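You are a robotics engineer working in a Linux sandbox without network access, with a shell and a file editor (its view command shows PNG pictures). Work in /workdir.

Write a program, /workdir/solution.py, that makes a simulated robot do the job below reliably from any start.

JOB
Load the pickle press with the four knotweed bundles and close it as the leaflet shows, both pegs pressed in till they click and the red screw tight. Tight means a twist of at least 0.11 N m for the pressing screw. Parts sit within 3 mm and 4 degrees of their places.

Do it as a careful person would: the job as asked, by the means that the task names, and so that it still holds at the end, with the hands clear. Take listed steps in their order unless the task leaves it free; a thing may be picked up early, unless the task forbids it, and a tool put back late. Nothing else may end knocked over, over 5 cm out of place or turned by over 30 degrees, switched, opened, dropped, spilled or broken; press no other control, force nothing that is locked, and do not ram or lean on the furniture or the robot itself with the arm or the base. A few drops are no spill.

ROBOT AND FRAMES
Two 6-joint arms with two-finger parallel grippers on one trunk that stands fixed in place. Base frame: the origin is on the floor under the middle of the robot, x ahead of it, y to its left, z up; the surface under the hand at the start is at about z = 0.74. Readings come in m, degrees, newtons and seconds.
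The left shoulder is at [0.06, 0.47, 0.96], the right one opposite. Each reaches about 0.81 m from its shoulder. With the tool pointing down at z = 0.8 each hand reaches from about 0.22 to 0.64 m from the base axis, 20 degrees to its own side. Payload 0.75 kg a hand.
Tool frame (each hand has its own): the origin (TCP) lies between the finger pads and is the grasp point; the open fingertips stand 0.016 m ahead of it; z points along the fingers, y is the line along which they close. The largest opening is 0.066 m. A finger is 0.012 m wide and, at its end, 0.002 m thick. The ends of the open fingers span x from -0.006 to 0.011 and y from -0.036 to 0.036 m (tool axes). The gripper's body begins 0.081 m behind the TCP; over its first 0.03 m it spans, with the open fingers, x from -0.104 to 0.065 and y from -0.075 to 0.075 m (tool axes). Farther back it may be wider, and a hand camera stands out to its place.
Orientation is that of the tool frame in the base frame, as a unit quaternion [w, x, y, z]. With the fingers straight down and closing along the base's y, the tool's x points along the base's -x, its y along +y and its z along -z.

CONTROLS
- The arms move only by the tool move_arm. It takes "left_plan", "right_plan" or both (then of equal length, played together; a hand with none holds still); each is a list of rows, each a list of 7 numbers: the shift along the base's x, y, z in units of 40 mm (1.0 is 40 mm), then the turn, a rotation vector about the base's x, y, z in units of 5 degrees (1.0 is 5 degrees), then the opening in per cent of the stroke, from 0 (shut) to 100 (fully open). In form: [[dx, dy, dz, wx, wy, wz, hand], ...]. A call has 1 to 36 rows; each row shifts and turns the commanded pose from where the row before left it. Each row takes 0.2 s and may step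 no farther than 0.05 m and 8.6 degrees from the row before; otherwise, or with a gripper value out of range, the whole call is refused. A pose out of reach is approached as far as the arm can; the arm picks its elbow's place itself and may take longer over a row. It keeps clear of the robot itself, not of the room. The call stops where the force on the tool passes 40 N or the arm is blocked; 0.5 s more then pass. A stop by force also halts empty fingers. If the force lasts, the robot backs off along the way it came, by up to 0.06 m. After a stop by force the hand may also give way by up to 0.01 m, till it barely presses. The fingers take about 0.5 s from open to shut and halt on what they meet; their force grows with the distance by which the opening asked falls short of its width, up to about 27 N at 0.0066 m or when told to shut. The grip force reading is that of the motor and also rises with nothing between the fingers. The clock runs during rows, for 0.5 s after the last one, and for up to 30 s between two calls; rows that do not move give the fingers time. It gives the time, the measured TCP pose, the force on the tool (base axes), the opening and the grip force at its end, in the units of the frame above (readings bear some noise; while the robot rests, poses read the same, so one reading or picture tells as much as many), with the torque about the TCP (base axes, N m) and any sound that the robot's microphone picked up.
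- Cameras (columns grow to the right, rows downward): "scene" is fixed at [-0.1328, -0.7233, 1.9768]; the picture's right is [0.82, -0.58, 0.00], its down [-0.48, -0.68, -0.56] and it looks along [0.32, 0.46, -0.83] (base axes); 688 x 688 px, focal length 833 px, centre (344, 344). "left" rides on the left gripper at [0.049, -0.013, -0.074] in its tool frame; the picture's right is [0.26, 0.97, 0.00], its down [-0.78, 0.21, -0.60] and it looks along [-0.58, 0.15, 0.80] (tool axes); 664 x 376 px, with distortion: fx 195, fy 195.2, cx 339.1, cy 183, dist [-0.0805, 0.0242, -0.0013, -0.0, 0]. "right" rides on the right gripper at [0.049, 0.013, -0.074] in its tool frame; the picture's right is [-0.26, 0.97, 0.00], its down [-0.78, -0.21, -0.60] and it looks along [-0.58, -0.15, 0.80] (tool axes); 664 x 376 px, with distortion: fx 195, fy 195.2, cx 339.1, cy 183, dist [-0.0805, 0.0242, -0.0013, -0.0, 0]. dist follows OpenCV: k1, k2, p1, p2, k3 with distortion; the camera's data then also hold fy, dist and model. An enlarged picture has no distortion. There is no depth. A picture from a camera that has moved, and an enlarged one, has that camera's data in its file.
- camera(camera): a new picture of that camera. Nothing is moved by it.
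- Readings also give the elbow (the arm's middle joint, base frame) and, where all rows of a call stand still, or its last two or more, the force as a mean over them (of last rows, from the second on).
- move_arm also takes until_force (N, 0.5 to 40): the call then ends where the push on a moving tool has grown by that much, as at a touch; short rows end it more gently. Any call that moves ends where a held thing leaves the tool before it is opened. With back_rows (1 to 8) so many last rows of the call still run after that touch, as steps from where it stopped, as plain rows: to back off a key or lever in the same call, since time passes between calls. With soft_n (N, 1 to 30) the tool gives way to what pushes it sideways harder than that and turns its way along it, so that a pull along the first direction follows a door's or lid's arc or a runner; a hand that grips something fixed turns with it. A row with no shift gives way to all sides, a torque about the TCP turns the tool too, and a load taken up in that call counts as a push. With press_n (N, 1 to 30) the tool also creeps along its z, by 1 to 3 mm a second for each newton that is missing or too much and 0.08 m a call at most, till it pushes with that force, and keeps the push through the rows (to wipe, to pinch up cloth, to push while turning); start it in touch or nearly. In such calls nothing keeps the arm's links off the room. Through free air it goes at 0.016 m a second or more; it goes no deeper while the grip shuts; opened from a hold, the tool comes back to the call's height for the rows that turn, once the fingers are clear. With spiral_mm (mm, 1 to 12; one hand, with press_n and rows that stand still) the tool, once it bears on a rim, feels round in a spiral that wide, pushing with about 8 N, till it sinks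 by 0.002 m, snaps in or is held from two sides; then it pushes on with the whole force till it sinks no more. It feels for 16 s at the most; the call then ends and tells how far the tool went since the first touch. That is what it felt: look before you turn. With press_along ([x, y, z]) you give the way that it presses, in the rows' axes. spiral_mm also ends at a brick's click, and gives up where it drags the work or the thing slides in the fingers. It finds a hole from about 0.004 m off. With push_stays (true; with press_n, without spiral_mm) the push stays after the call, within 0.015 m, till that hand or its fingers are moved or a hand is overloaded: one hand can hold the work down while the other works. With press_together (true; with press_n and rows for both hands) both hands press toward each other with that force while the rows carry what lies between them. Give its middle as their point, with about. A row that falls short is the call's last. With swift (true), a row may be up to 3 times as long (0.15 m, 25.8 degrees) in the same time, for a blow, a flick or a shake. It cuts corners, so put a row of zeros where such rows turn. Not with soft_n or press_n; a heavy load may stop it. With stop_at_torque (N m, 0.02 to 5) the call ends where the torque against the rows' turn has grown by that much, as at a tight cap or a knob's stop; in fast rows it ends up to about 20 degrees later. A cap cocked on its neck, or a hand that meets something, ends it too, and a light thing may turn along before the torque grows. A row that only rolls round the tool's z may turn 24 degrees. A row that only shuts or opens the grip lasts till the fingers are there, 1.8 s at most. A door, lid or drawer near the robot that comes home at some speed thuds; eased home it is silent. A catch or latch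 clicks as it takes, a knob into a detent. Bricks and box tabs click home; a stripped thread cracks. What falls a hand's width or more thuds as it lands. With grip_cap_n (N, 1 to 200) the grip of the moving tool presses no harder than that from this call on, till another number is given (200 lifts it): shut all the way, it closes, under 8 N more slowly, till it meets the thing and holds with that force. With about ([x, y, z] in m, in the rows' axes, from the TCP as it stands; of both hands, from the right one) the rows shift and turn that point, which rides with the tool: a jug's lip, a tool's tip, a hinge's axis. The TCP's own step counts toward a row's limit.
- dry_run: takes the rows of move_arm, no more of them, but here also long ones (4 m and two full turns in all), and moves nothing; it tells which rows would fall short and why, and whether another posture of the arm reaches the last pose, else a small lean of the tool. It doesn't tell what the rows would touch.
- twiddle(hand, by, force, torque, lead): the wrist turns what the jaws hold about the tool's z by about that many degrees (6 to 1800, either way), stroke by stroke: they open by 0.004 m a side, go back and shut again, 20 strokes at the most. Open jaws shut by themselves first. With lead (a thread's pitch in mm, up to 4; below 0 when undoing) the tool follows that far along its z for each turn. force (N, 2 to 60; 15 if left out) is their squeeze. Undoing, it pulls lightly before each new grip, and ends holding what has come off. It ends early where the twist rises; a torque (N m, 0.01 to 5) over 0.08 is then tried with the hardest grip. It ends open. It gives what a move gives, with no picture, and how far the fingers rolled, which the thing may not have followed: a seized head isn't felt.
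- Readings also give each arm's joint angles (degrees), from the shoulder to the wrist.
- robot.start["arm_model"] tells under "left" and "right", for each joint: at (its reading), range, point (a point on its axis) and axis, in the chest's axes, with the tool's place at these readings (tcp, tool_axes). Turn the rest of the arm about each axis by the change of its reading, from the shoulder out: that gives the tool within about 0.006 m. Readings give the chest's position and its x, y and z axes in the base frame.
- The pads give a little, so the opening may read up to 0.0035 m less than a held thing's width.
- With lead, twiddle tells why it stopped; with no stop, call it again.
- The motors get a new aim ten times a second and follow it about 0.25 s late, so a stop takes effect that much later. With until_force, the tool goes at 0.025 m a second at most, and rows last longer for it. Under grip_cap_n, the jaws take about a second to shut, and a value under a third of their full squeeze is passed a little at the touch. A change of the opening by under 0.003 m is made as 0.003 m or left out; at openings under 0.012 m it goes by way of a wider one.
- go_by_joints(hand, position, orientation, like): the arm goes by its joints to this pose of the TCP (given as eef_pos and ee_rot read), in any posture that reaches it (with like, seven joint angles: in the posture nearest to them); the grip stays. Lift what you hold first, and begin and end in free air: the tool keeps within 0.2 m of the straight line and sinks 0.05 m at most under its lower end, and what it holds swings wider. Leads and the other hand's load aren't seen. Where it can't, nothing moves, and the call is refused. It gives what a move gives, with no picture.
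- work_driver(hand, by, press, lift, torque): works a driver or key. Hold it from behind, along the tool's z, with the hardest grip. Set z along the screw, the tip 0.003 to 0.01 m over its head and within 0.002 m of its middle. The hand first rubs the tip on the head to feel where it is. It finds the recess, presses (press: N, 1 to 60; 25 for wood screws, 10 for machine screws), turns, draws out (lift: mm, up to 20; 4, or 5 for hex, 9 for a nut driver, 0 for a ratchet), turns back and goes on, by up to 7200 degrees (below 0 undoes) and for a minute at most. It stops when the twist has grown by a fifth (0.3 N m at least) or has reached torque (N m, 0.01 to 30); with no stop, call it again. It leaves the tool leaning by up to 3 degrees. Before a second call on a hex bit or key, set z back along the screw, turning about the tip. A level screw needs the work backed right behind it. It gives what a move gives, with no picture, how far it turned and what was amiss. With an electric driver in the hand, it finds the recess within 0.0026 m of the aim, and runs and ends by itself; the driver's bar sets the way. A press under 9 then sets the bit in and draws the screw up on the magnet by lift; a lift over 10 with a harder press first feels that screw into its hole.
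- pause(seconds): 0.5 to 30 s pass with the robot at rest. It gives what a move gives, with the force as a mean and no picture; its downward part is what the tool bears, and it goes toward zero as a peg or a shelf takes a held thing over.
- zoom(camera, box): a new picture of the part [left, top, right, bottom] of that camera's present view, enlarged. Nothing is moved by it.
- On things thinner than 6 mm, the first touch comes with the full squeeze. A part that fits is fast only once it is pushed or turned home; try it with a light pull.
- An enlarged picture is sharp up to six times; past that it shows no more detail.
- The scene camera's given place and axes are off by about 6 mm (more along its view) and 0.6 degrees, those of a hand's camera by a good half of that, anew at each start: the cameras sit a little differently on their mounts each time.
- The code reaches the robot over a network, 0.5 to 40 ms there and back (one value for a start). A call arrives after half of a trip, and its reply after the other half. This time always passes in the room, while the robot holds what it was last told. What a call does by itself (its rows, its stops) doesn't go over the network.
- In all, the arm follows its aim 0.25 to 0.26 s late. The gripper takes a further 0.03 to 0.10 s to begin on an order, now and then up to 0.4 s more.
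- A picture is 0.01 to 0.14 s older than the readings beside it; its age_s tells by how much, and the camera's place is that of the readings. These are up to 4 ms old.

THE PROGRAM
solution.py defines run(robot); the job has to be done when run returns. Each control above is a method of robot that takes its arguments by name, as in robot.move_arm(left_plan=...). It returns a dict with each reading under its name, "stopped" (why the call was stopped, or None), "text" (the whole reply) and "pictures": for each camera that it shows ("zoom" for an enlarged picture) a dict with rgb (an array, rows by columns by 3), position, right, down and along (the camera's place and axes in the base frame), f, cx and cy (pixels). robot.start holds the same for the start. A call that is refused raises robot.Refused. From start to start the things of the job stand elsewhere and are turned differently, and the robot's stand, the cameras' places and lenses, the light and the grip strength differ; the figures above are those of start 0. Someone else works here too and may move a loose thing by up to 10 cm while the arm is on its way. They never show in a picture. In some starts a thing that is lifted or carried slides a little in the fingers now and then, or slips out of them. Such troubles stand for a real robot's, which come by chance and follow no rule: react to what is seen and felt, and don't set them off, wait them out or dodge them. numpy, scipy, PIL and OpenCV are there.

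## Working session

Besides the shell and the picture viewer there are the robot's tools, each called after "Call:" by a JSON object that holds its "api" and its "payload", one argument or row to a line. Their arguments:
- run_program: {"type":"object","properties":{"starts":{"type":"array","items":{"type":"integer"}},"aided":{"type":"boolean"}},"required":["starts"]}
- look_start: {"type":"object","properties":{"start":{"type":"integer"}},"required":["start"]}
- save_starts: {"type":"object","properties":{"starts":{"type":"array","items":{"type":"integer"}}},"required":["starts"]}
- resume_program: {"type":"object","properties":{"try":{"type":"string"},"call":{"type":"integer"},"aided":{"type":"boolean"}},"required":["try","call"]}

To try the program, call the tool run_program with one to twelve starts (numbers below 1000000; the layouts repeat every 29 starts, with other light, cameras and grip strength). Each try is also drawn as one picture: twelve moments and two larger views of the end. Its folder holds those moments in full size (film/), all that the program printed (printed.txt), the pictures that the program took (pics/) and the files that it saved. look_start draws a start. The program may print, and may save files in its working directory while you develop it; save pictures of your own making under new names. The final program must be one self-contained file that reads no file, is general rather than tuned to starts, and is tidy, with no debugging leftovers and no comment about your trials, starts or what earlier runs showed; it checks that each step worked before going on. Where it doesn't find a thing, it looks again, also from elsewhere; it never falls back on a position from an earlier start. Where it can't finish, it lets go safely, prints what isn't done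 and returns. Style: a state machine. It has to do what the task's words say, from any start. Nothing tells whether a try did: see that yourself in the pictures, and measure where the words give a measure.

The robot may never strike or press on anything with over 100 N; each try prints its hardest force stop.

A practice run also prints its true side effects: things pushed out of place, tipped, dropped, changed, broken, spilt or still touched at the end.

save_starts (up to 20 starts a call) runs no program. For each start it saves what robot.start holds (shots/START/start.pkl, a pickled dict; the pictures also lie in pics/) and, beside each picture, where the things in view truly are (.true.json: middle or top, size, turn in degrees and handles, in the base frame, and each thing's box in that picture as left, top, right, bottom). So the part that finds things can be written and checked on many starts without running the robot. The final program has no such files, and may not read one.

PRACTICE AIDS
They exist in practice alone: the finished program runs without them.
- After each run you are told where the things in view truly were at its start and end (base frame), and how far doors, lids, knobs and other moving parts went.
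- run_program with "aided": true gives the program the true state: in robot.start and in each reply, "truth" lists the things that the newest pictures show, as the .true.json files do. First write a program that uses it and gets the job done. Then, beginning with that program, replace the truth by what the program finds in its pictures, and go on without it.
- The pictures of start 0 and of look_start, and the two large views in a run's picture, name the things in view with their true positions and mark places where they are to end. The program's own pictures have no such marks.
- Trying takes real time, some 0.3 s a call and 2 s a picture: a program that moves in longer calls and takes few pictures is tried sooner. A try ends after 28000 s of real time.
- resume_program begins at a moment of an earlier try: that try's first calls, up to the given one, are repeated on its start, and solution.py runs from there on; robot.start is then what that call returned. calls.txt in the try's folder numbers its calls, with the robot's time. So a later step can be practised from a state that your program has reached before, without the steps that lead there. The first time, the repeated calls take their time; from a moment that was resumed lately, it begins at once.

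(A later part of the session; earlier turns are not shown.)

```bash
cd /workdir && ls && wc -l src/*.py dev/*.py
```

```text
dev
pics
runs
shots
solution.py
src
start0
   114 src/a_geometry.py
   107 src/b_shapes.py
   252 src/c_vision.py
   159 src/d_arm.py
   186 src/e_map.py
   181 src/f_eyes.py
   205 src/g_planner.py
   152 src/h_skills.py
    25 dev/base.py
     7 dev/build.py
    36 dev/edata.py
    37 dev/emodel.py
   153 dev/eng0.py
    59 dev/fingerfit.py
    84 dev/hook.py
    22 dev/lag.py
    55 dev/lib0.py
    18 dev/mont.py
    11 dev/plot.py
    30 dev/rect.py
    38 dev/shapefit.py
  1442 dev/sol.py
    13 dev/t1.py
    26 dev/t2.py
     6 dev/t3.py
    13 dev/t4.py
    26 dev/t5.py
     8 dev/truths.py
    21 dev/x1.py
  3486 total
```

```bash
cd /workdir && cat src/a_geometry.py src/b_shapes.py
```

```text
import cv2
import numpy as np
from scipy.spatial.transform import Rotation

MM = 0.001
X, Y, UP = np.eye(3)


# ---------------------------------------------------------------- poses

def norm(v):
    return np.linalg.norm(v, axis=-1)


def unit(v):
    v = np.asarray(v, float)
    return v / np.maximum(norm(v), 1e-12)[..., None]


def turn(vector):
    """Rotation matrix of a rotation vector in radians."""
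    return cv2.Rodrigues(np.asarray(vector, float).reshape(3, 1))[0]


def turn_vector(rot):
    return Rotation.from_matrix(rot).as_rotvec()


def pose(rot=None, at=(0.0, 0.0, 0.0)):
    out = np.eye(4)
    if rot is not None:
        out[:3, :3] = rot
    out[:3, 3] = at
    return out


def shift(x=0.0, y=0.0, z=0.0):
    """The pose that only shifts, by so many millimetres."""
    return pose(at=np.array([x, y, z]) * MM)


def spin(axis, degrees):
    """The pose that only turns."""
    return pose(turn(unit(axis) * np.radians(degrees)))


def moved(t, by):
    out = np.array(t)
    out[..., :3, 3] += by
    return out


def turned(t, axis, degrees):
    """A pose turned about its own origin, round an axis of the outer frame."""
    return pose(spin(axis, degrees)[:3, :3] @ t[:3, :3], t[:3, 3])


def nudged(t, twist):
    """A pose shifted by twist[:3] and turned about its own origin by twist[3:]."""
    return pose(turn(twist[3:]) @ t[:3, :3], t[:3, 3] + twist[:3])


def twist_to(a, b):
    """The twist that nudges pose a to pose b."""
    return np.r_[b[:3, 3] - a[:3, 3], turn_vector(b[:3, :3] @ a[:3, :3].T)]


def inverse(t):
    return pose(t[:3, :3].T, -t[:3, :3].T @ t[:3, 3])


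def apply(t, points):
    return np.asarray(points, float) @ np.swapaxes(t[..., :3, :3], -1, -2) + (
        t[:3, 3] if t.ndim == 2 else t[..., None, :3, 3])


def yaw_of(t):
    return np.degrees(np.arctan2(t[1, 0], t[0, 0]))


def angle_between(a, b):
    return np.degrees(np.arccos(np.clip((unit(a) * unit(b)).sum(-1), -1.0, 1.0)))


def align(a, b):
    """The smallest rotation that takes direction a to direction b."""
    return spin(np.cross(a, b) + 1e-12, angle_between(a, b))[:3, :3]


def gap(a, b):
    """Distance (m) and angle (degrees) between two poses."""
    twist = twist_to(a, b)
    return norm(twist[:3]), np.degrees(norm(twist[3:]))


def blend(a, b, share):
    return nudged(a, share * twist_to(a, b))


def spread(along, about, axes=None):
    """Covariance of a twist, from deviations in mm along and in degrees about three axes."""
    sigma = np.r_[np.broadcast_to(along, 3) * MM, np.radians(np.broadcast_to(about, 3))]
    frame = np.kron(np.eye(2), np.eye(3) if axes is None else axes[:3, :3])
    return frame @ np.diag(sigma ** 2) @ frame.T


def box_distance(at, boxes, points):
    """Distance from each point to the nearest of some boxes (low and high corners in the frame at)."""
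    local = (np.asarray(points, np.float32) - np.float32(at[:3, 3])) @ np.float32(at[:3, :3])
    nearest = np.inf
    for low, high in np.float32(boxes):
        beyond = np.maximum(low - local, local - high)
        nearest = np.minimum(nearest, norm(np.maximum(beyond, 0)) + np.minimum(beyond.max(-1), 0))
    return nearest


# ---------------------------------------------------------------- shapes (sizes in mm)

TABLE = 0.74
BOARD_TOP = TABLE + 8 * MM


def block(x, y, z):
    """Corners of a box. A single number stands for the range from minus to plus that."""
    x, y, z = [(-side, side) if np.isscalar(side) else side for side in (x, y, z)]
    return np.array([[a, b, c] for a in x for b in y for c in z]) * MM


def ring(radius, z, x=0.0, y=0.0, corners=36):
    angle = np.arange(corners) * 2 * np.pi / corners
    return np.column_stack([x + radius * np.cos(angle), y + radius * np.sin(angle),
                            np.full(corners, z)]) * MM


def rod(radius, z, x=0.0, y=0.0, corners=36):
    return np.vstack([ring(radius, end, x, y, corners) for end in z])


def rounded(halves, radius):
    """A box with rounded edges."""
    ways = unit([way for way in np.ndindex(3, 3, 3) if any(way)])
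    octant = np.subtract(halves, radius) + radius * ways
    return np.vstack([octant * signs for signs in block(1, 1, 1)])


class Shape:
    """What a kind of thing looks like and what room it takes.

    tone: weights of the log colours in which it stands out from its surroundings
    solids: convex pieces whose union gives its outline; holes: dark rings on its upper faces
    rest: its pose when it lies on a surface at height 0; period: yaw after which it looks the same
    unseen: pieces that take room but show no outline; grain: the finest detail worth a pixel
    """

    def __init__(self, tone, solids, holes=(), rest=np.eye(4), period=180, unseen=(), grain=0.2):
        self.tone, self.solids, self.holes = tone, solids, holes
        self.rest, self.period, self.grain = rest, period, grain * MM
        self.boxes = np.array([[piece.min(0), piece.max(0)] for piece in [*solids, *unseen]])
        self.opaque = self.boxes[:len(solids)]
        self.points = np.vstack(solids)
        self.radius = norm(self.points).max()


WHITE, DARK = (1 / 3, 1 / 3, 1 / 3), (-1 / 3, -1 / 3, -1 / 3)
GREEN, RED, STALK, WOOD = (-1, 1, 0), (0.5, -0.5, 0), (0.1, 0.7, -0.8), (0.7, -0.5, -0.7)

LUG = 96


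def tub_walls(z):
    return [block(84, (50, 54), z), block(84, (-54, -50), z),
            block((80, 84), 54, z), block((-84, -80), 54, z)]


def bundle_hull():
    """Seven stalks in a hexagon, lying along y."""
    angles = np.radians(np.arange(0, 360, 60))
    stalks = [rod(5, (-44, 44), 10 * np.cos(a), 10 * np.sin(a), 12) for a in angles]
    return apply(spin(X, 90), np.vstack(stalks))


TUB = Shape(WHITE, tub_walls((61, 66)) + [block((84, 108), 16, (52.5, 66)), block((-108, -84), 16, (52.5, 66))],
            [ring(4.75, 66, x) for x in (-LUG, LUG)], unseen=tub_walls((0, 61)) + [block(84, 54, (0, 4))])
GRID = Shape(WHITE, [block(78, 48, (3, 6.5)), block(6, 20, (6.5, 26))])
PLATE = Shape(WHITE, [block(78, 48, (0, 4.5)), rod(14, (4.5, 21))])
LID = Shape(GREEN, [block(84, 54, (5.4, 11)), block(108, 16, (5.4, 11)), rod(19, (11, 27))],
            [ring(5.1, 11, x) for x in (-LUG, LUG)] + [ring(8.3, 27)])
BUNDLE = Shape(STALK, [bundle_hull()], rest=shift(z=13.66), grain=0.5)
PEG = Shape(WHITE, [rod(10, (-7.5, 7.5)), rod(4.5, (-23.5, -7.5))],
            rest=shift(z=10) @ spin(X, 90), period=360, grain=0.25)
SCREW = Shape(RED, [rod(13, (-9, 9)), rounded((28, 6, 8), 2), rod(7.5, (-40, -9))],
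              rest=shift(z=13) @ spin(X, 90), period=360, grain=0.4)
BUNDLE_BOARD = Shape(WOOD, [block(125, 110, (0, 8))], grain=0.8)
SOCKETS = ((-82, 9.5, 4.8, 23), (-26, 9.5, 4.8, 23), (57, 14, 8.3, 28))
PRESS_BOARD = Shape(WOOD, [block(160, 115, (0, 8))], [ring(bore, top, 123, y) for y, _, bore, top in SOCKETS],
                    period=360, unseen=[rod(radius, (8, top), 123, y) for y, radius, _, top in SOCKETS], grain=0.8)
LEAFLET = Shape(WHITE, [block(210, (0, 303), (-2, 0))], rest=spin(X, 61), period=360,
                unseen=[block(200, (0, 290), (-170, 0))], grain=1.5)


def fingers(width, backs=(0, 64), margin=0.0):
    """The two fingers in the tool frame at an opening (m), between two distances from their tips."""
    pieces = []
    for side in (1, -1):
        corners = []
        for back in (backs[0] - margin, backs[1]):
            inner = width / 2 / MM
            for x in (-2.1 - 0.32 * back - margin, 7.7 + 0.218 * back + margin):
                for y in (inner + 0.083 * back - margin, inner + 1.64 + 0.4 * back + margin):
                    corners.append([x, side * y, 16 - back])
        pieces.append(np.array(corners) * MM)
    return pieces


def finger_roots(width):
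    inner = width / 2 / MM
    return [block(27, (side * (inner + 1), side * (inner + 25)), (-85, -47)) for side in (1, -1)]


def grown(piece, margin):
    return piece + margin * np.sign(np.round(piece - piece.mean(0), 6))
```

```bash
cd /workdir && cat src/c_vision.py
```

```text
# ---------------------------------------------------------------- pictures

def camera_pose(picture):
    axes = np.column_stack([picture["right"], picture["down"], picture["along"]])
    left, _, right = np.linalg.svd(axes)
    return pose(left @ right, picture["position"])


def cross2(a, b):
    return a[..., 0] * b[..., 1] - a[..., 1] * b[..., 0]


class View:
    """A picture without distortion, and the pose of its camera."""

    NEAR = 0.008

    def __init__(self, rgb, focal, centre, camera):
        self.rgb, self.focal, self.centre, self.camera = rgb, focal, np.asarray(centre, float), camera
        self.size = np.array(rgb.shape[1::-1])
        self.log = np.log(cv2.GaussianBlur(rgb.astype(np.float32), (0, 0), 0.8) + 12)
        self.hidden = np.zeros(rgb.shape[:2], np.uint8)
        self.blockers = []
        self.tones = {}

    @classmethod
    def of(cls, picture, camera):
        return cls(picture["rgb"], picture["f"], (picture["cx"] - 0.5, picture["cy"] - 0.5), camera)

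    def coarser(self, focal):
        """This view scaled down so that its focal length is at most the given one."""
        if focal >= self.focal:
            return self
        scale = focal / self.focal
        rgb = cv2.resize(self.rgb, None, fx=scale, fy=scale, interpolation=cv2.INTER_AREA)
        return View(rgb, focal, (self.centre + 0.5) * scale - 0.5, self.camera)

    def tone(self, weights):
        if weights not in self.tones:
            self.tones[weights] = self.log @ np.float32(weights)
        return self.tones[weights]

    def pixels(self, seen):
        """Pixels of points given in the camera's frame."""
        return seen[..., :2] / np.maximum(seen[..., 2:], 1e-4) * self.focal + self.centre

    def project(self, points):
        return self.pixels(apply(inverse(self.camera), points))

    def inside(self, pixels, border=0):
        return ((pixels >= border) & (pixels <= self.size - 1 - border)).all(-1)

    def hull(self, seen):
        """Corners of the outline of a convex piece, in the camera's frame."""
        front, behind = seen[seen[:, 2] >= self.NEAR], seen[seen[:, 2] < self.NEAR]
        if len(front) == 0:
            return None
        if len(behind):
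            share = (front[:, None, 2:] - self.NEAR) / (front[:, None, 2:] - behind[None, :, 2:])
            seen = np.vstack([front, (front[:, None] + share * (behind[None] - front[:, None])).reshape(-1, 3)])
        return seen[cv2.convexHull(self.pixels(seen).astype(np.float32), returnPoints=False)[:, 0]]

    def cover(self, solids, at):
        """The mask of what these pieces cover."""
        mask = np.zeros_like(self.hidden)
        for piece in solids:
            corners = self.hull(apply(inverse(self.camera) @ at, piece))
            if corners is not None:
                fixed = np.round(np.clip(self.pixels(corners), -1e5, 1e5) * 8).astype(np.int32)
                cv2.fillConvexPoly(mask, fixed, 1, shift=3)
        return mask

    def hide(self, solids, at):
        self.hidden |= cv2.dilate(self.cover(solids, at), np.ones((5, 5), np.uint8))

    def blocked(self, points):
        """Which points lie behind one of the blockers, given as (pose, boxes)."""
        hit = np.zeros(len(points), bool)
        for at, boxes in self.blockers:
            eye = apply(inverse(at), self.camera[:3, 3])
            rays = (apply(inverse(at), points) - eye)[:, None, None] + 1e-9
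            shares = (boxes - eye) / rays
            enter, leave = shares.min(2).max(2), shares.max(2).min(2)
            hit |= ((enter < leave) & (leave > 0) & (enter < 1 - 2 * MM / norm(rays[:, 0]))).any(1)
        return hit

    def _walk(self, corners, spacing):
        """Evenly spaced points along a hull, with their outward normals in the picture."""
        pixels = self.pixels(corners)
        steps = np.roll(pixels, -1, 0) - pixels
        lengths = norm(steps) + 1e-9
        starts = np.r_[0, np.cumsum(lengths)]
        at = np.arange(spacing / 2, starts[-1], max(spacing, starts[-1] / 4000))
        i = np.searchsorted(starts, at, "right") - 1
        share, ends = (at - starts[i]) / lengths[i], np.roll(corners, -1, 0)
        share = share * corners[i, 2] / (share * corners[i, 2] + (1 - share) * ends[i, 2])
        normals = np.column_stack([steps[:, 1], -steps[:, 0]]) / lengths[:, None]
        return corners[i] + share[:, None] * (ends[i] - corners[i]), normals[i]

    def outline(self, shape, at, spacing=4.0, whole=False):
        """Visible points of a thing's outline (camera frame), their normals, and which are on holes."""
        relative = inverse(self.camera) @ at
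        hulls = [h for h in (self.hull(apply(relative, piece)) for piece in shape.solids) if h is not None]
        parts = [np.zeros((0, 6))]
        for corners in hulls:
            seen, normals = self._walk(corners, spacing)
            outside = self.pixels(seen) + 1.5 * normals
            keep = np.ones(len(seen), bool)
            for other in hulls:
                if other is not corners:
                    polygon = self.pixels(other)
                    keep &= (cross2(np.roll(polygon, -1, 0) - polygon, outside[:, None] - polygon) < 0).any(1)
            parts.append(np.column_stack([seen, normals, np.zeros(len(seen))])[keep])
        for hole in shape.holes:
            seen = apply(relative, hole)
            if relative[:3, 2] @ unit(seen.mean(0)) < -0.3 and seen[:, 2].min() > self.NEAR:
                seen, normals = self._walk(self.hull(seen), spacing)
                parts.append(np.column_stack([seen, -normals, np.ones(len(seen))]))
        rows = np.vstack(parts)
        if not whole:
            rows = rows[self.inside(self.pixels(rows[:, :3]), 4)]
            x, y = np.round(self.pixels(rows[:, :3])).astype(int).T
            rows = rows[self.hidden[y, x] == 0]
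            rows = rows[~self.blocked(apply(self.camera, rows[:, :3]))]
        return rows[:, :3], rows[:, 3:5], rows[:, 5] > 0

    def edges(self, tone, seen, normals, on_hole, reach):
        """Offset along each normal of the likeliest step down in tone, and that step's strength."""
        steps = np.arange(-int(reach) - 3, int(reach) + 4, dtype=np.float32)
        line = self.pixels(seen)[:, None] + steps[None, :, None] * normals[:, None]
        sideways = np.column_stack([-normals[:, 1], normals[:, 0]])[:, None]
        profile = 0
        for side in (-1, 1, 0):
            grid = (line + side * sideways).astype(np.float32)
            values = [cv2.remap(self.tone(t), grid, None, cv2.INTER_LINEAR, borderMode=cv2.BORDER_REPLICATE)
                      for t in (tone, WHITE)]
            profile = profile + np.where(on_hole[:, None], values[1], values[0]) / 3
        fall = profile[:, :-2] - profile[:, 2:]
        before, here, after, steps = fall[:, :-2], fall[:, 1:-1], fall[:, 2:], steps[2:-2]
        peak = (here >= before) & (here > after)
        peak &= cv2.remap(self.hidden, grid, None, cv2.INTER_NEAREST)[:, 2:-2] == 0
        merit = peak * np.sqrt(np.clip(here, 0, 0.3)) * np.exp(-0.5 * (steps / (0.8 * reach + 1)) ** 2)
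        best = (np.arange(len(seen)), merit.argmax(1))
        bend = np.minimum(before - 2 * here + after, -1e-9)[best]
        offsets = steps[best[1]] + np.clip(0.5 * (before - after)[best] / bend, -0.5, 0.5)
        return offsets, np.where(merit[best] > 0, here[best], 0)

    def gradients(self, seen, normals, pivot):
        """How far each outline point moves along its normal for a twist of the thing about pivot."""
        depth = seen[:, 2:]
        push = self.focal / depth * np.column_stack([normals, -(normals * seen[:, :2]).sum(1) / depth[:, 0]])
        push = push @ self.camera[:3, :3].T
        return np.column_stack([push, np.cross(apply(self.camera, seen) - pivot, push)])

    def colour(self, shape, at):
        """Log colours of the pixels that a thing covers."""
        mask = cv2.erode(self.cover(shape.solids, at), np.ones((3, 3), np.uint8))
        return self.log[(mask > 0) & (self.hidden == 0)]


class Fit:
    """A thing's outline laid on the edges in a view, starting from a guess near its expected pose.

    twist: from the expected pose to the one found; covariance: of that twist
    match: share of the visible outline that lies on edges; shown: share of the outline that is visible
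    """

    REACHES = (12, 8, 5, 3, 2, 2)
    FAINT = 0.03
    INDEPENDENT_POINTS = 40

    def __init__(self, view, shape, expected, prior, guess=None):
        self.twist = np.zeros(6) if guess is None else twist_to(expected, guess)
        self.covariance, self.match, self.shown, self.surprise = prior, 0.0, 0.0, 0.0
        self.pose = nudged(expected, self.twist)
        stiffness = np.linalg.inv(prior)
        for reach in self.REACHES:
            seen, normals, on_hole = view.outline(shape, self.pose)
            if len(seen) < 8:
                return
            slopes = view.gradients(seen, normals, self.pose[:3, 3])
            offsets, strengths = view.edges(shape.tone, seen, normals, on_hole, reach)
            trust = np.clip(strengths / 0.12, 0, 1) * (strengths > self.FAINT)
            trust *= min(0.5, self.INDEPENDENT_POINTS / len(offsets))
            step = np.zeros(6)
            for scale in reach / np.array([1, 2, 3, 4, 4]):
                weights = trust / (1 + ((offsets - slopes @ step) / max(scale, 1.0)) ** 2) ** 2
                information = slopes.T @ (slopes * weights[:, None]) + stiffness
                step = np.linalg.solve(information, slopes.T @ (weights * offsets) - stiffness @ self.twist)
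            self.pose = nudged(self.pose, step)
            self.twist = twist_to(expected, self.pose)
        self.covariance = np.linalg.inv(information)
        self.match = np.mean((strengths > self.FAINT) & (abs(offsets - slopes @ step) < 1.5))
        self.shown = len(offsets) / max(len(view.outline(shape, self.pose, whole=True)[0]), 1)
        self.surprise = np.sqrt(self.twist @ stiffness @ self.twist)


class Sweep:
    """Scores a shape's outline against a view's edges at every place of a lattice on a plane."""

    DIRECTIONS = 24
    UNSEEN = 0.2

    def __init__(self, view, shape, step, distance):
        self.view, self.shape, self.step = view, shape, step
        self.scale = min(1.0, 1.5 * distance / (step * view.focal))
        size = np.maximum(np.round(view.size * self.scale).astype(int), 8)
        self.scale = size / view.size
        tone = cv2.GaussianBlur(cv2.resize(view.tone(shape.tone), size, interpolation=cv2.INTER_AREA), (0, 0), 0.8)
        dx, dy = cv2.Sobel(tone, -1, 1, 0) / 4, cv2.Sobel(tone, -1, 0, 1) / 4
        strength = np.hypot(dx, dy) + 0.04
        hidden = cv2.resize(view.hidden * 255, size, interpolation=cv2.INTER_AREA) > 0
        self.answers = []
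        for angle in np.arange(self.DIRECTIONS) * 2 * np.pi / self.DIRECTIONS:
            answer = (np.maximum(-(dx * np.cos(angle) + dy * np.sin(angle)) / strength, 0) ** 3).astype(np.float32)
            answer[hidden] = self.UNSEEN
            self.answers.append(answer)

    def scores(self, at, axes, cells, points):
        """Mean answer for the pose shifted by -cells..cells steps along each of two axes."""
        view, size = self.view, 2 * cells + 1
        extent = np.ptp(view.project(apply(at, self.shape.points)), axis=0).sum()
        seen, normals, on_hole = view.outline(self.shape, at, np.clip(extent / points, 1, 50), whole=True)
        seen, normals = seen[~on_hole], normals[~on_hole]
        total = np.zeros((size, size), np.float32)
        if len(seen) == 0:
            return total
        pick = np.linspace(0, len(seen) - 1, min(points, len(seen))).astype(int)
        centre = (view.centre + 0.5) * self.scale - 0.5
        lens = np.array([[view.focal * self.scale[0], 0, centre[0]],
                         [0, view.focal * self.scale[1], centre[1]], [0, 0, 1]])
        strides = lens @ view.camera[:3, :3].T @ np.transpose(axes) * self.step
        corners = seen[pick] @ lens.T - cells * strides.sum(1)
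        kinds = np.round(np.arctan2(normals[pick, 1], normals[pick, 0]) / (2 * np.pi) * self.DIRECTIONS).astype(int)
        for corner, kind in zip(corners, kinds % self.DIRECTIONS):
            total += cv2.warpPerspective(self.answers[kind], np.column_stack([strides, corner]), (size, size),
                                         flags=cv2.INTER_LINEAR | cv2.WARP_INVERSE_MAP, borderValue=self.UNSEEN)
        return total / len(pick)

    def peaks(self, poses, axes, span, count=1, points=48):
        """The best (score, pose) at separate places within span of any of the poses."""
        cells = int(np.ceil(span / self.step))
        scores = np.array([self.scores(at, axes, cells, points) for at in poses])
        best, found = scores.max(0), []
        for _ in range(count):
            row, column = np.unravel_index(best.argmax(), best.shape)
            offset = (np.array([column, row]) - cells) * self.step @ np.array(axes)
            found.append((best[row, column], moved(poses[scores[:, row, column].argmax()], offset)))
            cv2.circle(best, (int(column), int(row)), int(np.ceil(0.015 / self.step)), 0, -1)
        return found
```

```bash
cd /workdir && cat src/d_arm.py src/e_map.py
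```

```text
# ---------------------------------------------------------------- arms

class Setback(Exception):
    """A step did not go as planned."""


class Arm:
    """One arm. Postures are (waist, upper arm's rise, elbow bend, forearm roll, wrist pitch, wrist roll) in degrees.

    All poses here are in terms of the arm's readings. Its joints stick, so each is aimed past its
    goal by the band of its friction, on the side towards which it moves.
    """

    UPPER_ARM, FOREARM, HAND = 0.3059, 0.300, 0.1997
    OPEN = 0.066
    LOWEST = np.array([-170, 14, 22, -165, 14, -170])
    HIGHEST = np.array([170, 170, 158, 165, 120, 170])
    BANDS = np.array([0.15, 0.65, 0.35, 0.15, 0.2, 0.2])
    LEAST_TRAVEL = np.array([0.35, 0.5, 0.5, 0.5, 0.5, 0.5])

    def __init__(self, robot, side):
        self.robot, self.side = robot, side
        self.shoulder = np.add(robot.start["chest position"], robot.start["arm_model"][side]["point"][1])
        self.trim = np.zeros(6)
        self.sounds = ""
        self.note(robot.start)
        self.opening = self.width
        self.resync()

    def postures(self, poses):
        """Postures for tool poses; not a number where a pose is out of reach."""
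        across, along = poses[..., :3, 0], poses[..., :3, 2]
        wrist = poses[..., :3, 3] - self.HAND * along - self.shoulder
        reach, upper, fore = norm(wrist), self.UPPER_ARM, self.FOREARM
        with np.errstate(invalid="ignore"):
            rise = np.arcsin(wrist[..., 2] / reach)
            up = rise + np.arccos((reach ** 2 + upper ** 2 - fore ** 2) / (2 * reach * upper))
            down = rise - np.arccos((reach ** 2 + fore ** 2 - upper ** 2) / (2 * reach * fore))
        waist = np.arctan2(wrist[..., 1], wrist[..., 0])
        ahead, left, above = self._forearm_axes(waist, down)
        roll = np.arctan2((along * left).sum(-1), -(along * above).sum(-1))
        pitch = np.arccos(np.clip((along * ahead).sum(-1), -1, 1))
        hinge = np.cos(roll)[..., None] * left + np.sin(roll)[..., None] * above
        twist = np.arctan2((across * hinge).sum(-1), -(across * np.cross(along, hinge)).sum(-1))
        return np.degrees(np.stack([waist, up, up - down, roll, pitch, twist], -1))

    @staticmethod
    def _forearm_axes(waist, rise):
        ahead = np.stack([np.cos(rise) * np.cos(waist), np.cos(rise) * np.sin(waist), np.sin(rise)], -1)
        left = np.stack([-np.sin(waist), np.cos(waist), 0 * waist], -1)
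        return ahead, left, np.cross(ahead, left)

    def joints(self, postures):
        """Places of the elbow and the wrist."""
        waist, up, bend = np.moveaxis(np.radians(postures)[..., :3], -1, 0)
        elbow = self.shoulder + self.UPPER_ARM * self._forearm_axes(waist, up)[0]
        return elbow, elbow + self.FOREARM * self._forearm_axes(waist, up - bend)[0]

    def poses(self, postures):
        waist, up, bend, roll, pitch, twist = np.moveaxis(np.radians(postures), -1, 0)
        ahead, left, above = self._forearm_axes(waist, up - bend)
        roll, pitch, twist = roll[..., None], pitch[..., None], twist[..., None]
        hinge = np.cos(roll) * left + np.sin(roll) * above
        along = np.cos(pitch) * ahead + np.sin(pitch) * np.cross(hinge, ahead)
        across = np.sin(twist) * hinge - np.cos(twist) * np.cross(along, hinge)
        out = np.zeros(np.shape(waist) + (4, 4))
        out[..., :3, :] = np.stack([across, np.cross(along, across), along,
                                    self.joints(postures)[1] + self.HAND * along], -1)
        out[..., 3, 3] = 1
        return out

    def slack(self, postures):
        """Degrees left to the nearest joint limit; negative where a posture is not to be had."""
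        return np.nan_to_num(np.minimum(postures - self.LOWEST, self.HIGHEST - postures).min(-1), nan=-99)

    def note(self, reply):
        w, x, y, z = reply[self.side + "_ee_rot"]
        self.tool = pose(Rotation.from_quat([x, y, z, w]).as_matrix(), reply[self.side + "_eef_pos"])
        self.posture = self.postures(self.tool)
        self.width = reply[self.side + "_width"]
        self.force = np.array(reply[self.side + "_ft_force"])
        self.moment = np.array(reply[self.side + "_moment"])
        self.reply = reply

    def resync(self):
        """Take the present pose as the one asked for, as after a stop."""
        self.commanded, self.aim, self.goal = self.tool, self.posture, self.posture
        self.sides = np.zeros(6)

    def _row(self, target):
        """The row from the commanded pose to target, in the steps to which the robot rounds."""
        step = twist_to(self.commanded, target)
        metres, degrees = np.round(step[:3], 4), np.round(np.degrees(step[3:]), 1)
        self.commanded = nudged(self.commanded, np.r_[metres, np.radians(degrees)])
        return [*(metres / 0.04).tolist(), *(degrees / 5).tolist(),
                float(np.clip(100 * self.opening / self.OPEN, 0, 100))]

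    def _play(self, rows, **guards):
        for first in range(0, len(rows), 36):
            self.note(self.robot.move_arm(**{self.side + "_plan": rows[first:first + 36]}, **guards))
            if self.reply["stopped"]:
                self.resync()
                return False
        return True

    def follow(self, path, pace=0.03, **guards):
        """Go through postures, at most pace metres a row. Tells whether it got through unstopped."""
        aims = [self.aim]
        for posture in path:
            self.sides = np.where(abs(posture - self.goal) > 0.03, np.sign(posture - self.goal), self.sides)
            self.goal = np.array(posture)
            aim = self.goal + self.trim + self.sides * self.BANDS
            between = self.poses(np.linspace(aims[-1], aim, 9))
            distance, angle = 8 * np.max([gap(a, b) for a, b in zip(between, between[1:])], axis=0)
            count = int(max(distance / pace, angle / 6, abs(aim - aims[-1]).max() / 8)) + 1
            aims += list(np.linspace(aims[-1], aim, count + 1)[1:])
        self.aim = aims[-1]
        return self._play([self._row(target) for target in self.poses(np.array(aims[1:]))], **guards)

    def straight(self, start, target, step=0.015):
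        """Postures along a straight line, slowing down towards its end."""
        distance, angle = gap(start, target)
        count = int(max(distance / step, angle / 4)) + 1
        shares = np.r_[np.arange(1, count), count - np.array([0.5, 0.2, 0.05, 0, 0])] / count
        path = self.postures(np.array([blend(start, target, share) for share in shares]))
        if self.slack(path).min() < -5:
            raise Setback(f"the {self.side} arm cannot follow the way")
        return list(path)

    def line(self, target, **guards):
        return self.follow(self.straight(self.poses(self.goal), target), **guards)

    def stroke(self, start, target, **guards):
        """Go to start and from there straight to target, with every joint freed from where it stuck."""
        way = self.postures(start) - self.postures(target)
        wind_up = np.where(way < -0.05, -1, 1) * np.maximum(self.LEAST_TRAVEL - abs(way), 0)
        lead_in = self.straight(self.poses(self.goal), start)[:-5] + [self.postures(start) + wind_up] * 2
        return self.follow(lead_in + self.straight(start, target), **guards)

    def settle(self, start, target, within=0.7 * MM, tries=5):
        """Repeat a stroke through free air, trimming its aim till the readings agree with the target."""
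        for attempt in range(tries):
            if not self.stroke(start, target):
                raise Setback(f"the {self.side} arm was stopped")
            miss = self.lag()
            self.trim += (self.goal - self.posture) * (0.5 if attempt else 1.0)
            if norm(miss * [1, 1, 0.6]) < within:
                break

    def lag(self):
        """How far the tool is held back from the pose last asked for."""
        return self.poses(self.goal)[:3, 3] - self.tool[:3, 3]

    def grip(self, opening):
        self.opening = min(opening, self.OPEN)
        self._play([self._row(self.commanded)] * 2)
        return self.width


# ---------------------------------------------------------------- cameras and the map of the table

class Thing:
    """Something on the table. Its pose is relative to its carrier (a hand or another thing) if it has one."""

    def __init__(self, name, shape):
        self.name, self.shape = name, shape
        self.carrier, self.local = None, None

    @property
    def pose(self):
        return self.local if self.carrier is None else self.carrier.pose @ self.local

    @property
    def known(self):
        return self.local is not None and (self.carrier is None or self.carrier.known)


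class Camera:
    """A camera whose readings are off by `local`: a turn about, and a shift of, the frame that it rides on."""

    known = True

    def __init__(self, robot, name, read):
        self.robot, self.name, self.read = robot, name, read
        self.lens = robot.start["pictures"][name]
        self.size = np.array(self.lens["rgb"].shape[1::-1])
        self.rated_mount = self.mount = inverse(read) @ camera_pose(self.lens)
        self.local = np.eye(4)

    def true(self, read):
        return pose(self.local[:3, :3] @ read[:3, :3], read[:3, 3] + self.local[:3, 3])

    def as_read(self, poses):
        out = moved(poses, -self.local[:3, 3])
        out[..., :3, :3] = self.local[:3, :3].T @ out[..., :3, :3]
        return out

    @property
    def pose(self):
        return self.true(self.read)

    def drift(self):
        """Covariance by which its error may have changed since this was last asked."""
        return np.zeros((6, 6))

    def box_around(self, points):
        """The part of the plain picture that shows these points, or None."""
        seen = apply(inverse(self.pose @ self.mount), points)
        rays = seen[:, :2] / np.maximum(seen[:, 2:], 0.01)
        square = np.minimum((rays ** 2).sum(1, keepdims=True), 3.0)
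        first, second = self.lens.get("dist", (0, 0))[:2]
        pixels = rays * (1 + first * square + second * square ** 2) * self.lens["f"] + (self.lens["cx"], self.lens["cy"])
        low, high = np.clip(pixels.min(0) - 3, 0, self.size), np.clip(pixels.max(0) + 3, 0, self.size)
        if (high - low).min() < 6:
            return None
        half = np.maximum(high - low, self.size / 6) / 2
        middle = np.clip((low + high) / 2, half, self.size - half)
        return np.r_[middle - half, middle + half]

    def view(self, box=None):
        box = np.r_[0, 0, self.size] if box is None else box
        picture = self.robot.zoom(camera=self.name, box=[int(round(side)) for side in box])["pictures"]["zoom"]
        self.read = camera_pose(picture) @ inverse(self.rated_mount)
        return View.of(picture, self.pose @ self.mount)

    def wide_view(self):
        """The whole view at twice the plain picture's sharpness, pieced together from its quarters."""
        half = self.size // 2
        quarters = [self.view(np.r_[half * (i, j), half * (i + 1, j + 1)]) for j in (0, 1) for i in (0, 1)]
        whole = self.view()
        focal, centre, size = 2 * whole.focal, 2 * whole.centre + 0.5, 2 * whole.size
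        rgb = cv2.resize(whole.rgb, size, interpolation=cv2.INTER_CUBIC)
        for part in quarters:
            scale = focal / part.focal
            placing = np.column_stack([scale * np.eye(2), centre - scale * part.centre])
            cv2.warpAffine(part.rgb, placing, size, rgb, cv2.INTER_LINEAR, cv2.BORDER_TRANSPARENT)
        return View(rgb, focal, centre, whole.camera)

    def mask(self, view, held=False):
        """Hide from a view what the robot itself covers."""


class Hand(Camera):
    """An arm's gripper with its camera. Its pose is that of the tool."""

    def __init__(self, robot, side):
        self.arm = Arm(robot, side)
        super().__init__(robot, side, self.arm.tool)
        self.load = None
        self.last_pose = self.read

    @property
    def read(self):
        return self.arm.tool

    @read.setter
    def read(self, tool):
        self.arm.tool, self.arm.posture = tool, self.arm.postures(tool)

    def drift(self):
        distance, angle = gap(self.last_pose, self.read)
        self.last_pose = self.read
        return spread(min(12 * distance + 0.03 * angle, 4.0), min(3 * distance + 0.012 * angle, 1.2))

    def mask(self, view, held=False):
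        view.hide(fingers(self.arm.width, margin=0.7) + finger_roots(self.arm.width), self.pose)
        if self.load and not held:
            view.hide([grown(piece, 2 * MM) for piece in self.load.shape.solids], self.load.pose)

    def calibrate(self):
        """Find where the camera really sits on the hand from the outline of the fingers."""
        tool, doubt, worst = np.eye(4), spread(3.5, 0.35), 1.0
        for opening in (Arm.OPEN, 0.03):
            width = self.arm.grip(opening)
            tips = Shape(DARK, fingers(width, (0, 30)))
            view = self.view(self.box_around(apply(self.pose, block(20, 500 * width + 20, (-14, 24)))))
            view.camera = self.rated_mount
            heights = [shift(z=z) for z in range(-9, 10)]
            guess = Sweep(view, tips, 0.7 * MM, 0.1).peaks(heights, (X, Y), 10 * MM, points=90)[0][1]
            guess = guess if opening == Arm.OPEN else tool
            view.hide(fingers(width, (29, 64), 1.5), guess)
            fit = Fit(view, tips, tool, doubt, guess)
            tool, doubt, worst = fit.pose, fit.covariance, min(worst, fit.match)
        self.mount = inverse(tool) @ self.rated_mount
        return worst > 0.65


class Map:
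    """Keeps the poses of the loose things and the cameras' errors in step with one another (a Kalman filter)."""

    def __init__(self, cameras, things):
        self.things = things
        self.slots = {item: slice(6 * i, 6 * i + 6) for i, item in enumerate([*cameras, *things])}
        self.covariance = np.zeros((6 * len(self.slots),) * 2)
        for camera in cameras:
            self.loosen(camera, spread(6, 3.5) if isinstance(camera, Hand) else spread(9, 0.7))

    def loosen(self, item, covariance):
        self.covariance[self.slots[item], self.slots[item]] += covariance

    def _riding(self, item, point):
        """How the state moves a frame at point that is fixed to item."""
        rows = np.zeros((6, len(self.covariance)))
        rows[:, self.slots[item]] = np.eye(6)
        rows[:3, self.slots[item]][:, 3:] = np.cross(np.eye(3), point - item.pose[:3, 3]).T
        return rows

    def enter(self, thing, at, covariance, beside=None):
        """Put a thing on the map as a loose one; beside names what its pose was reckoned from."""
        slot = self.slots[thing]
        self.covariance[slot], self.covariance[:, slot] = 0, 0
        if beside is not None:
            rows = self._riding(beside, at[:3, 3])
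            shared = rows @ self.covariance
            self.covariance[slot], self.covariance[:, slot] = shared, shared.T
            self.covariance[slot, slot] = shared @ rows.T
        self.loosen(thing, covariance)
        thing.carrier, thing.local = None, at

    def height_doubt(self, camera):
        """What a camera's error adds to the covariance of a guess that a thing lies flat at some height."""
        self.loosen(camera, camera.drift())
        own = self.covariance[self.slots[camera], self.slots[camera]]
        return np.diag(np.diag(own) * [0, 0, 2, 1, 1, 0])

    def doubt(self, camera, thing):
        """Covariance of a loose thing's pose as seen from a camera, and the rows that give it."""
        self.loosen(camera, camera.drift())
        point = thing.pose[:3, 3]
        rows = self._riding(thing, point) - self._riding(camera, point)
        ray = point - (camera.pose @ camera.mount)[:3, 3]
        flaws = spread(0.15 + 1.0 * norm(ray), 0.3)
        flaws[:3, :3] += np.outer(ray, ray) * 0.006 ** 2
        return rows @ self.covariance @ rows.T + flaws, rows

    def absorb(self, fit, prior, rows):
        gain = self.covariance @ rows.T @ np.linalg.inv(prior)
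        change = gain @ fit.twist
        self.covariance -= gain @ (prior - fit.covariance) @ gain.T
        self.covariance = (self.covariance + self.covariance.T) / 2
        for item, slot in self.slots.items():
            if item.local is not None and getattr(item, "carrier", None) is None:
                item.local = nudged(item.local, change[slot])
```

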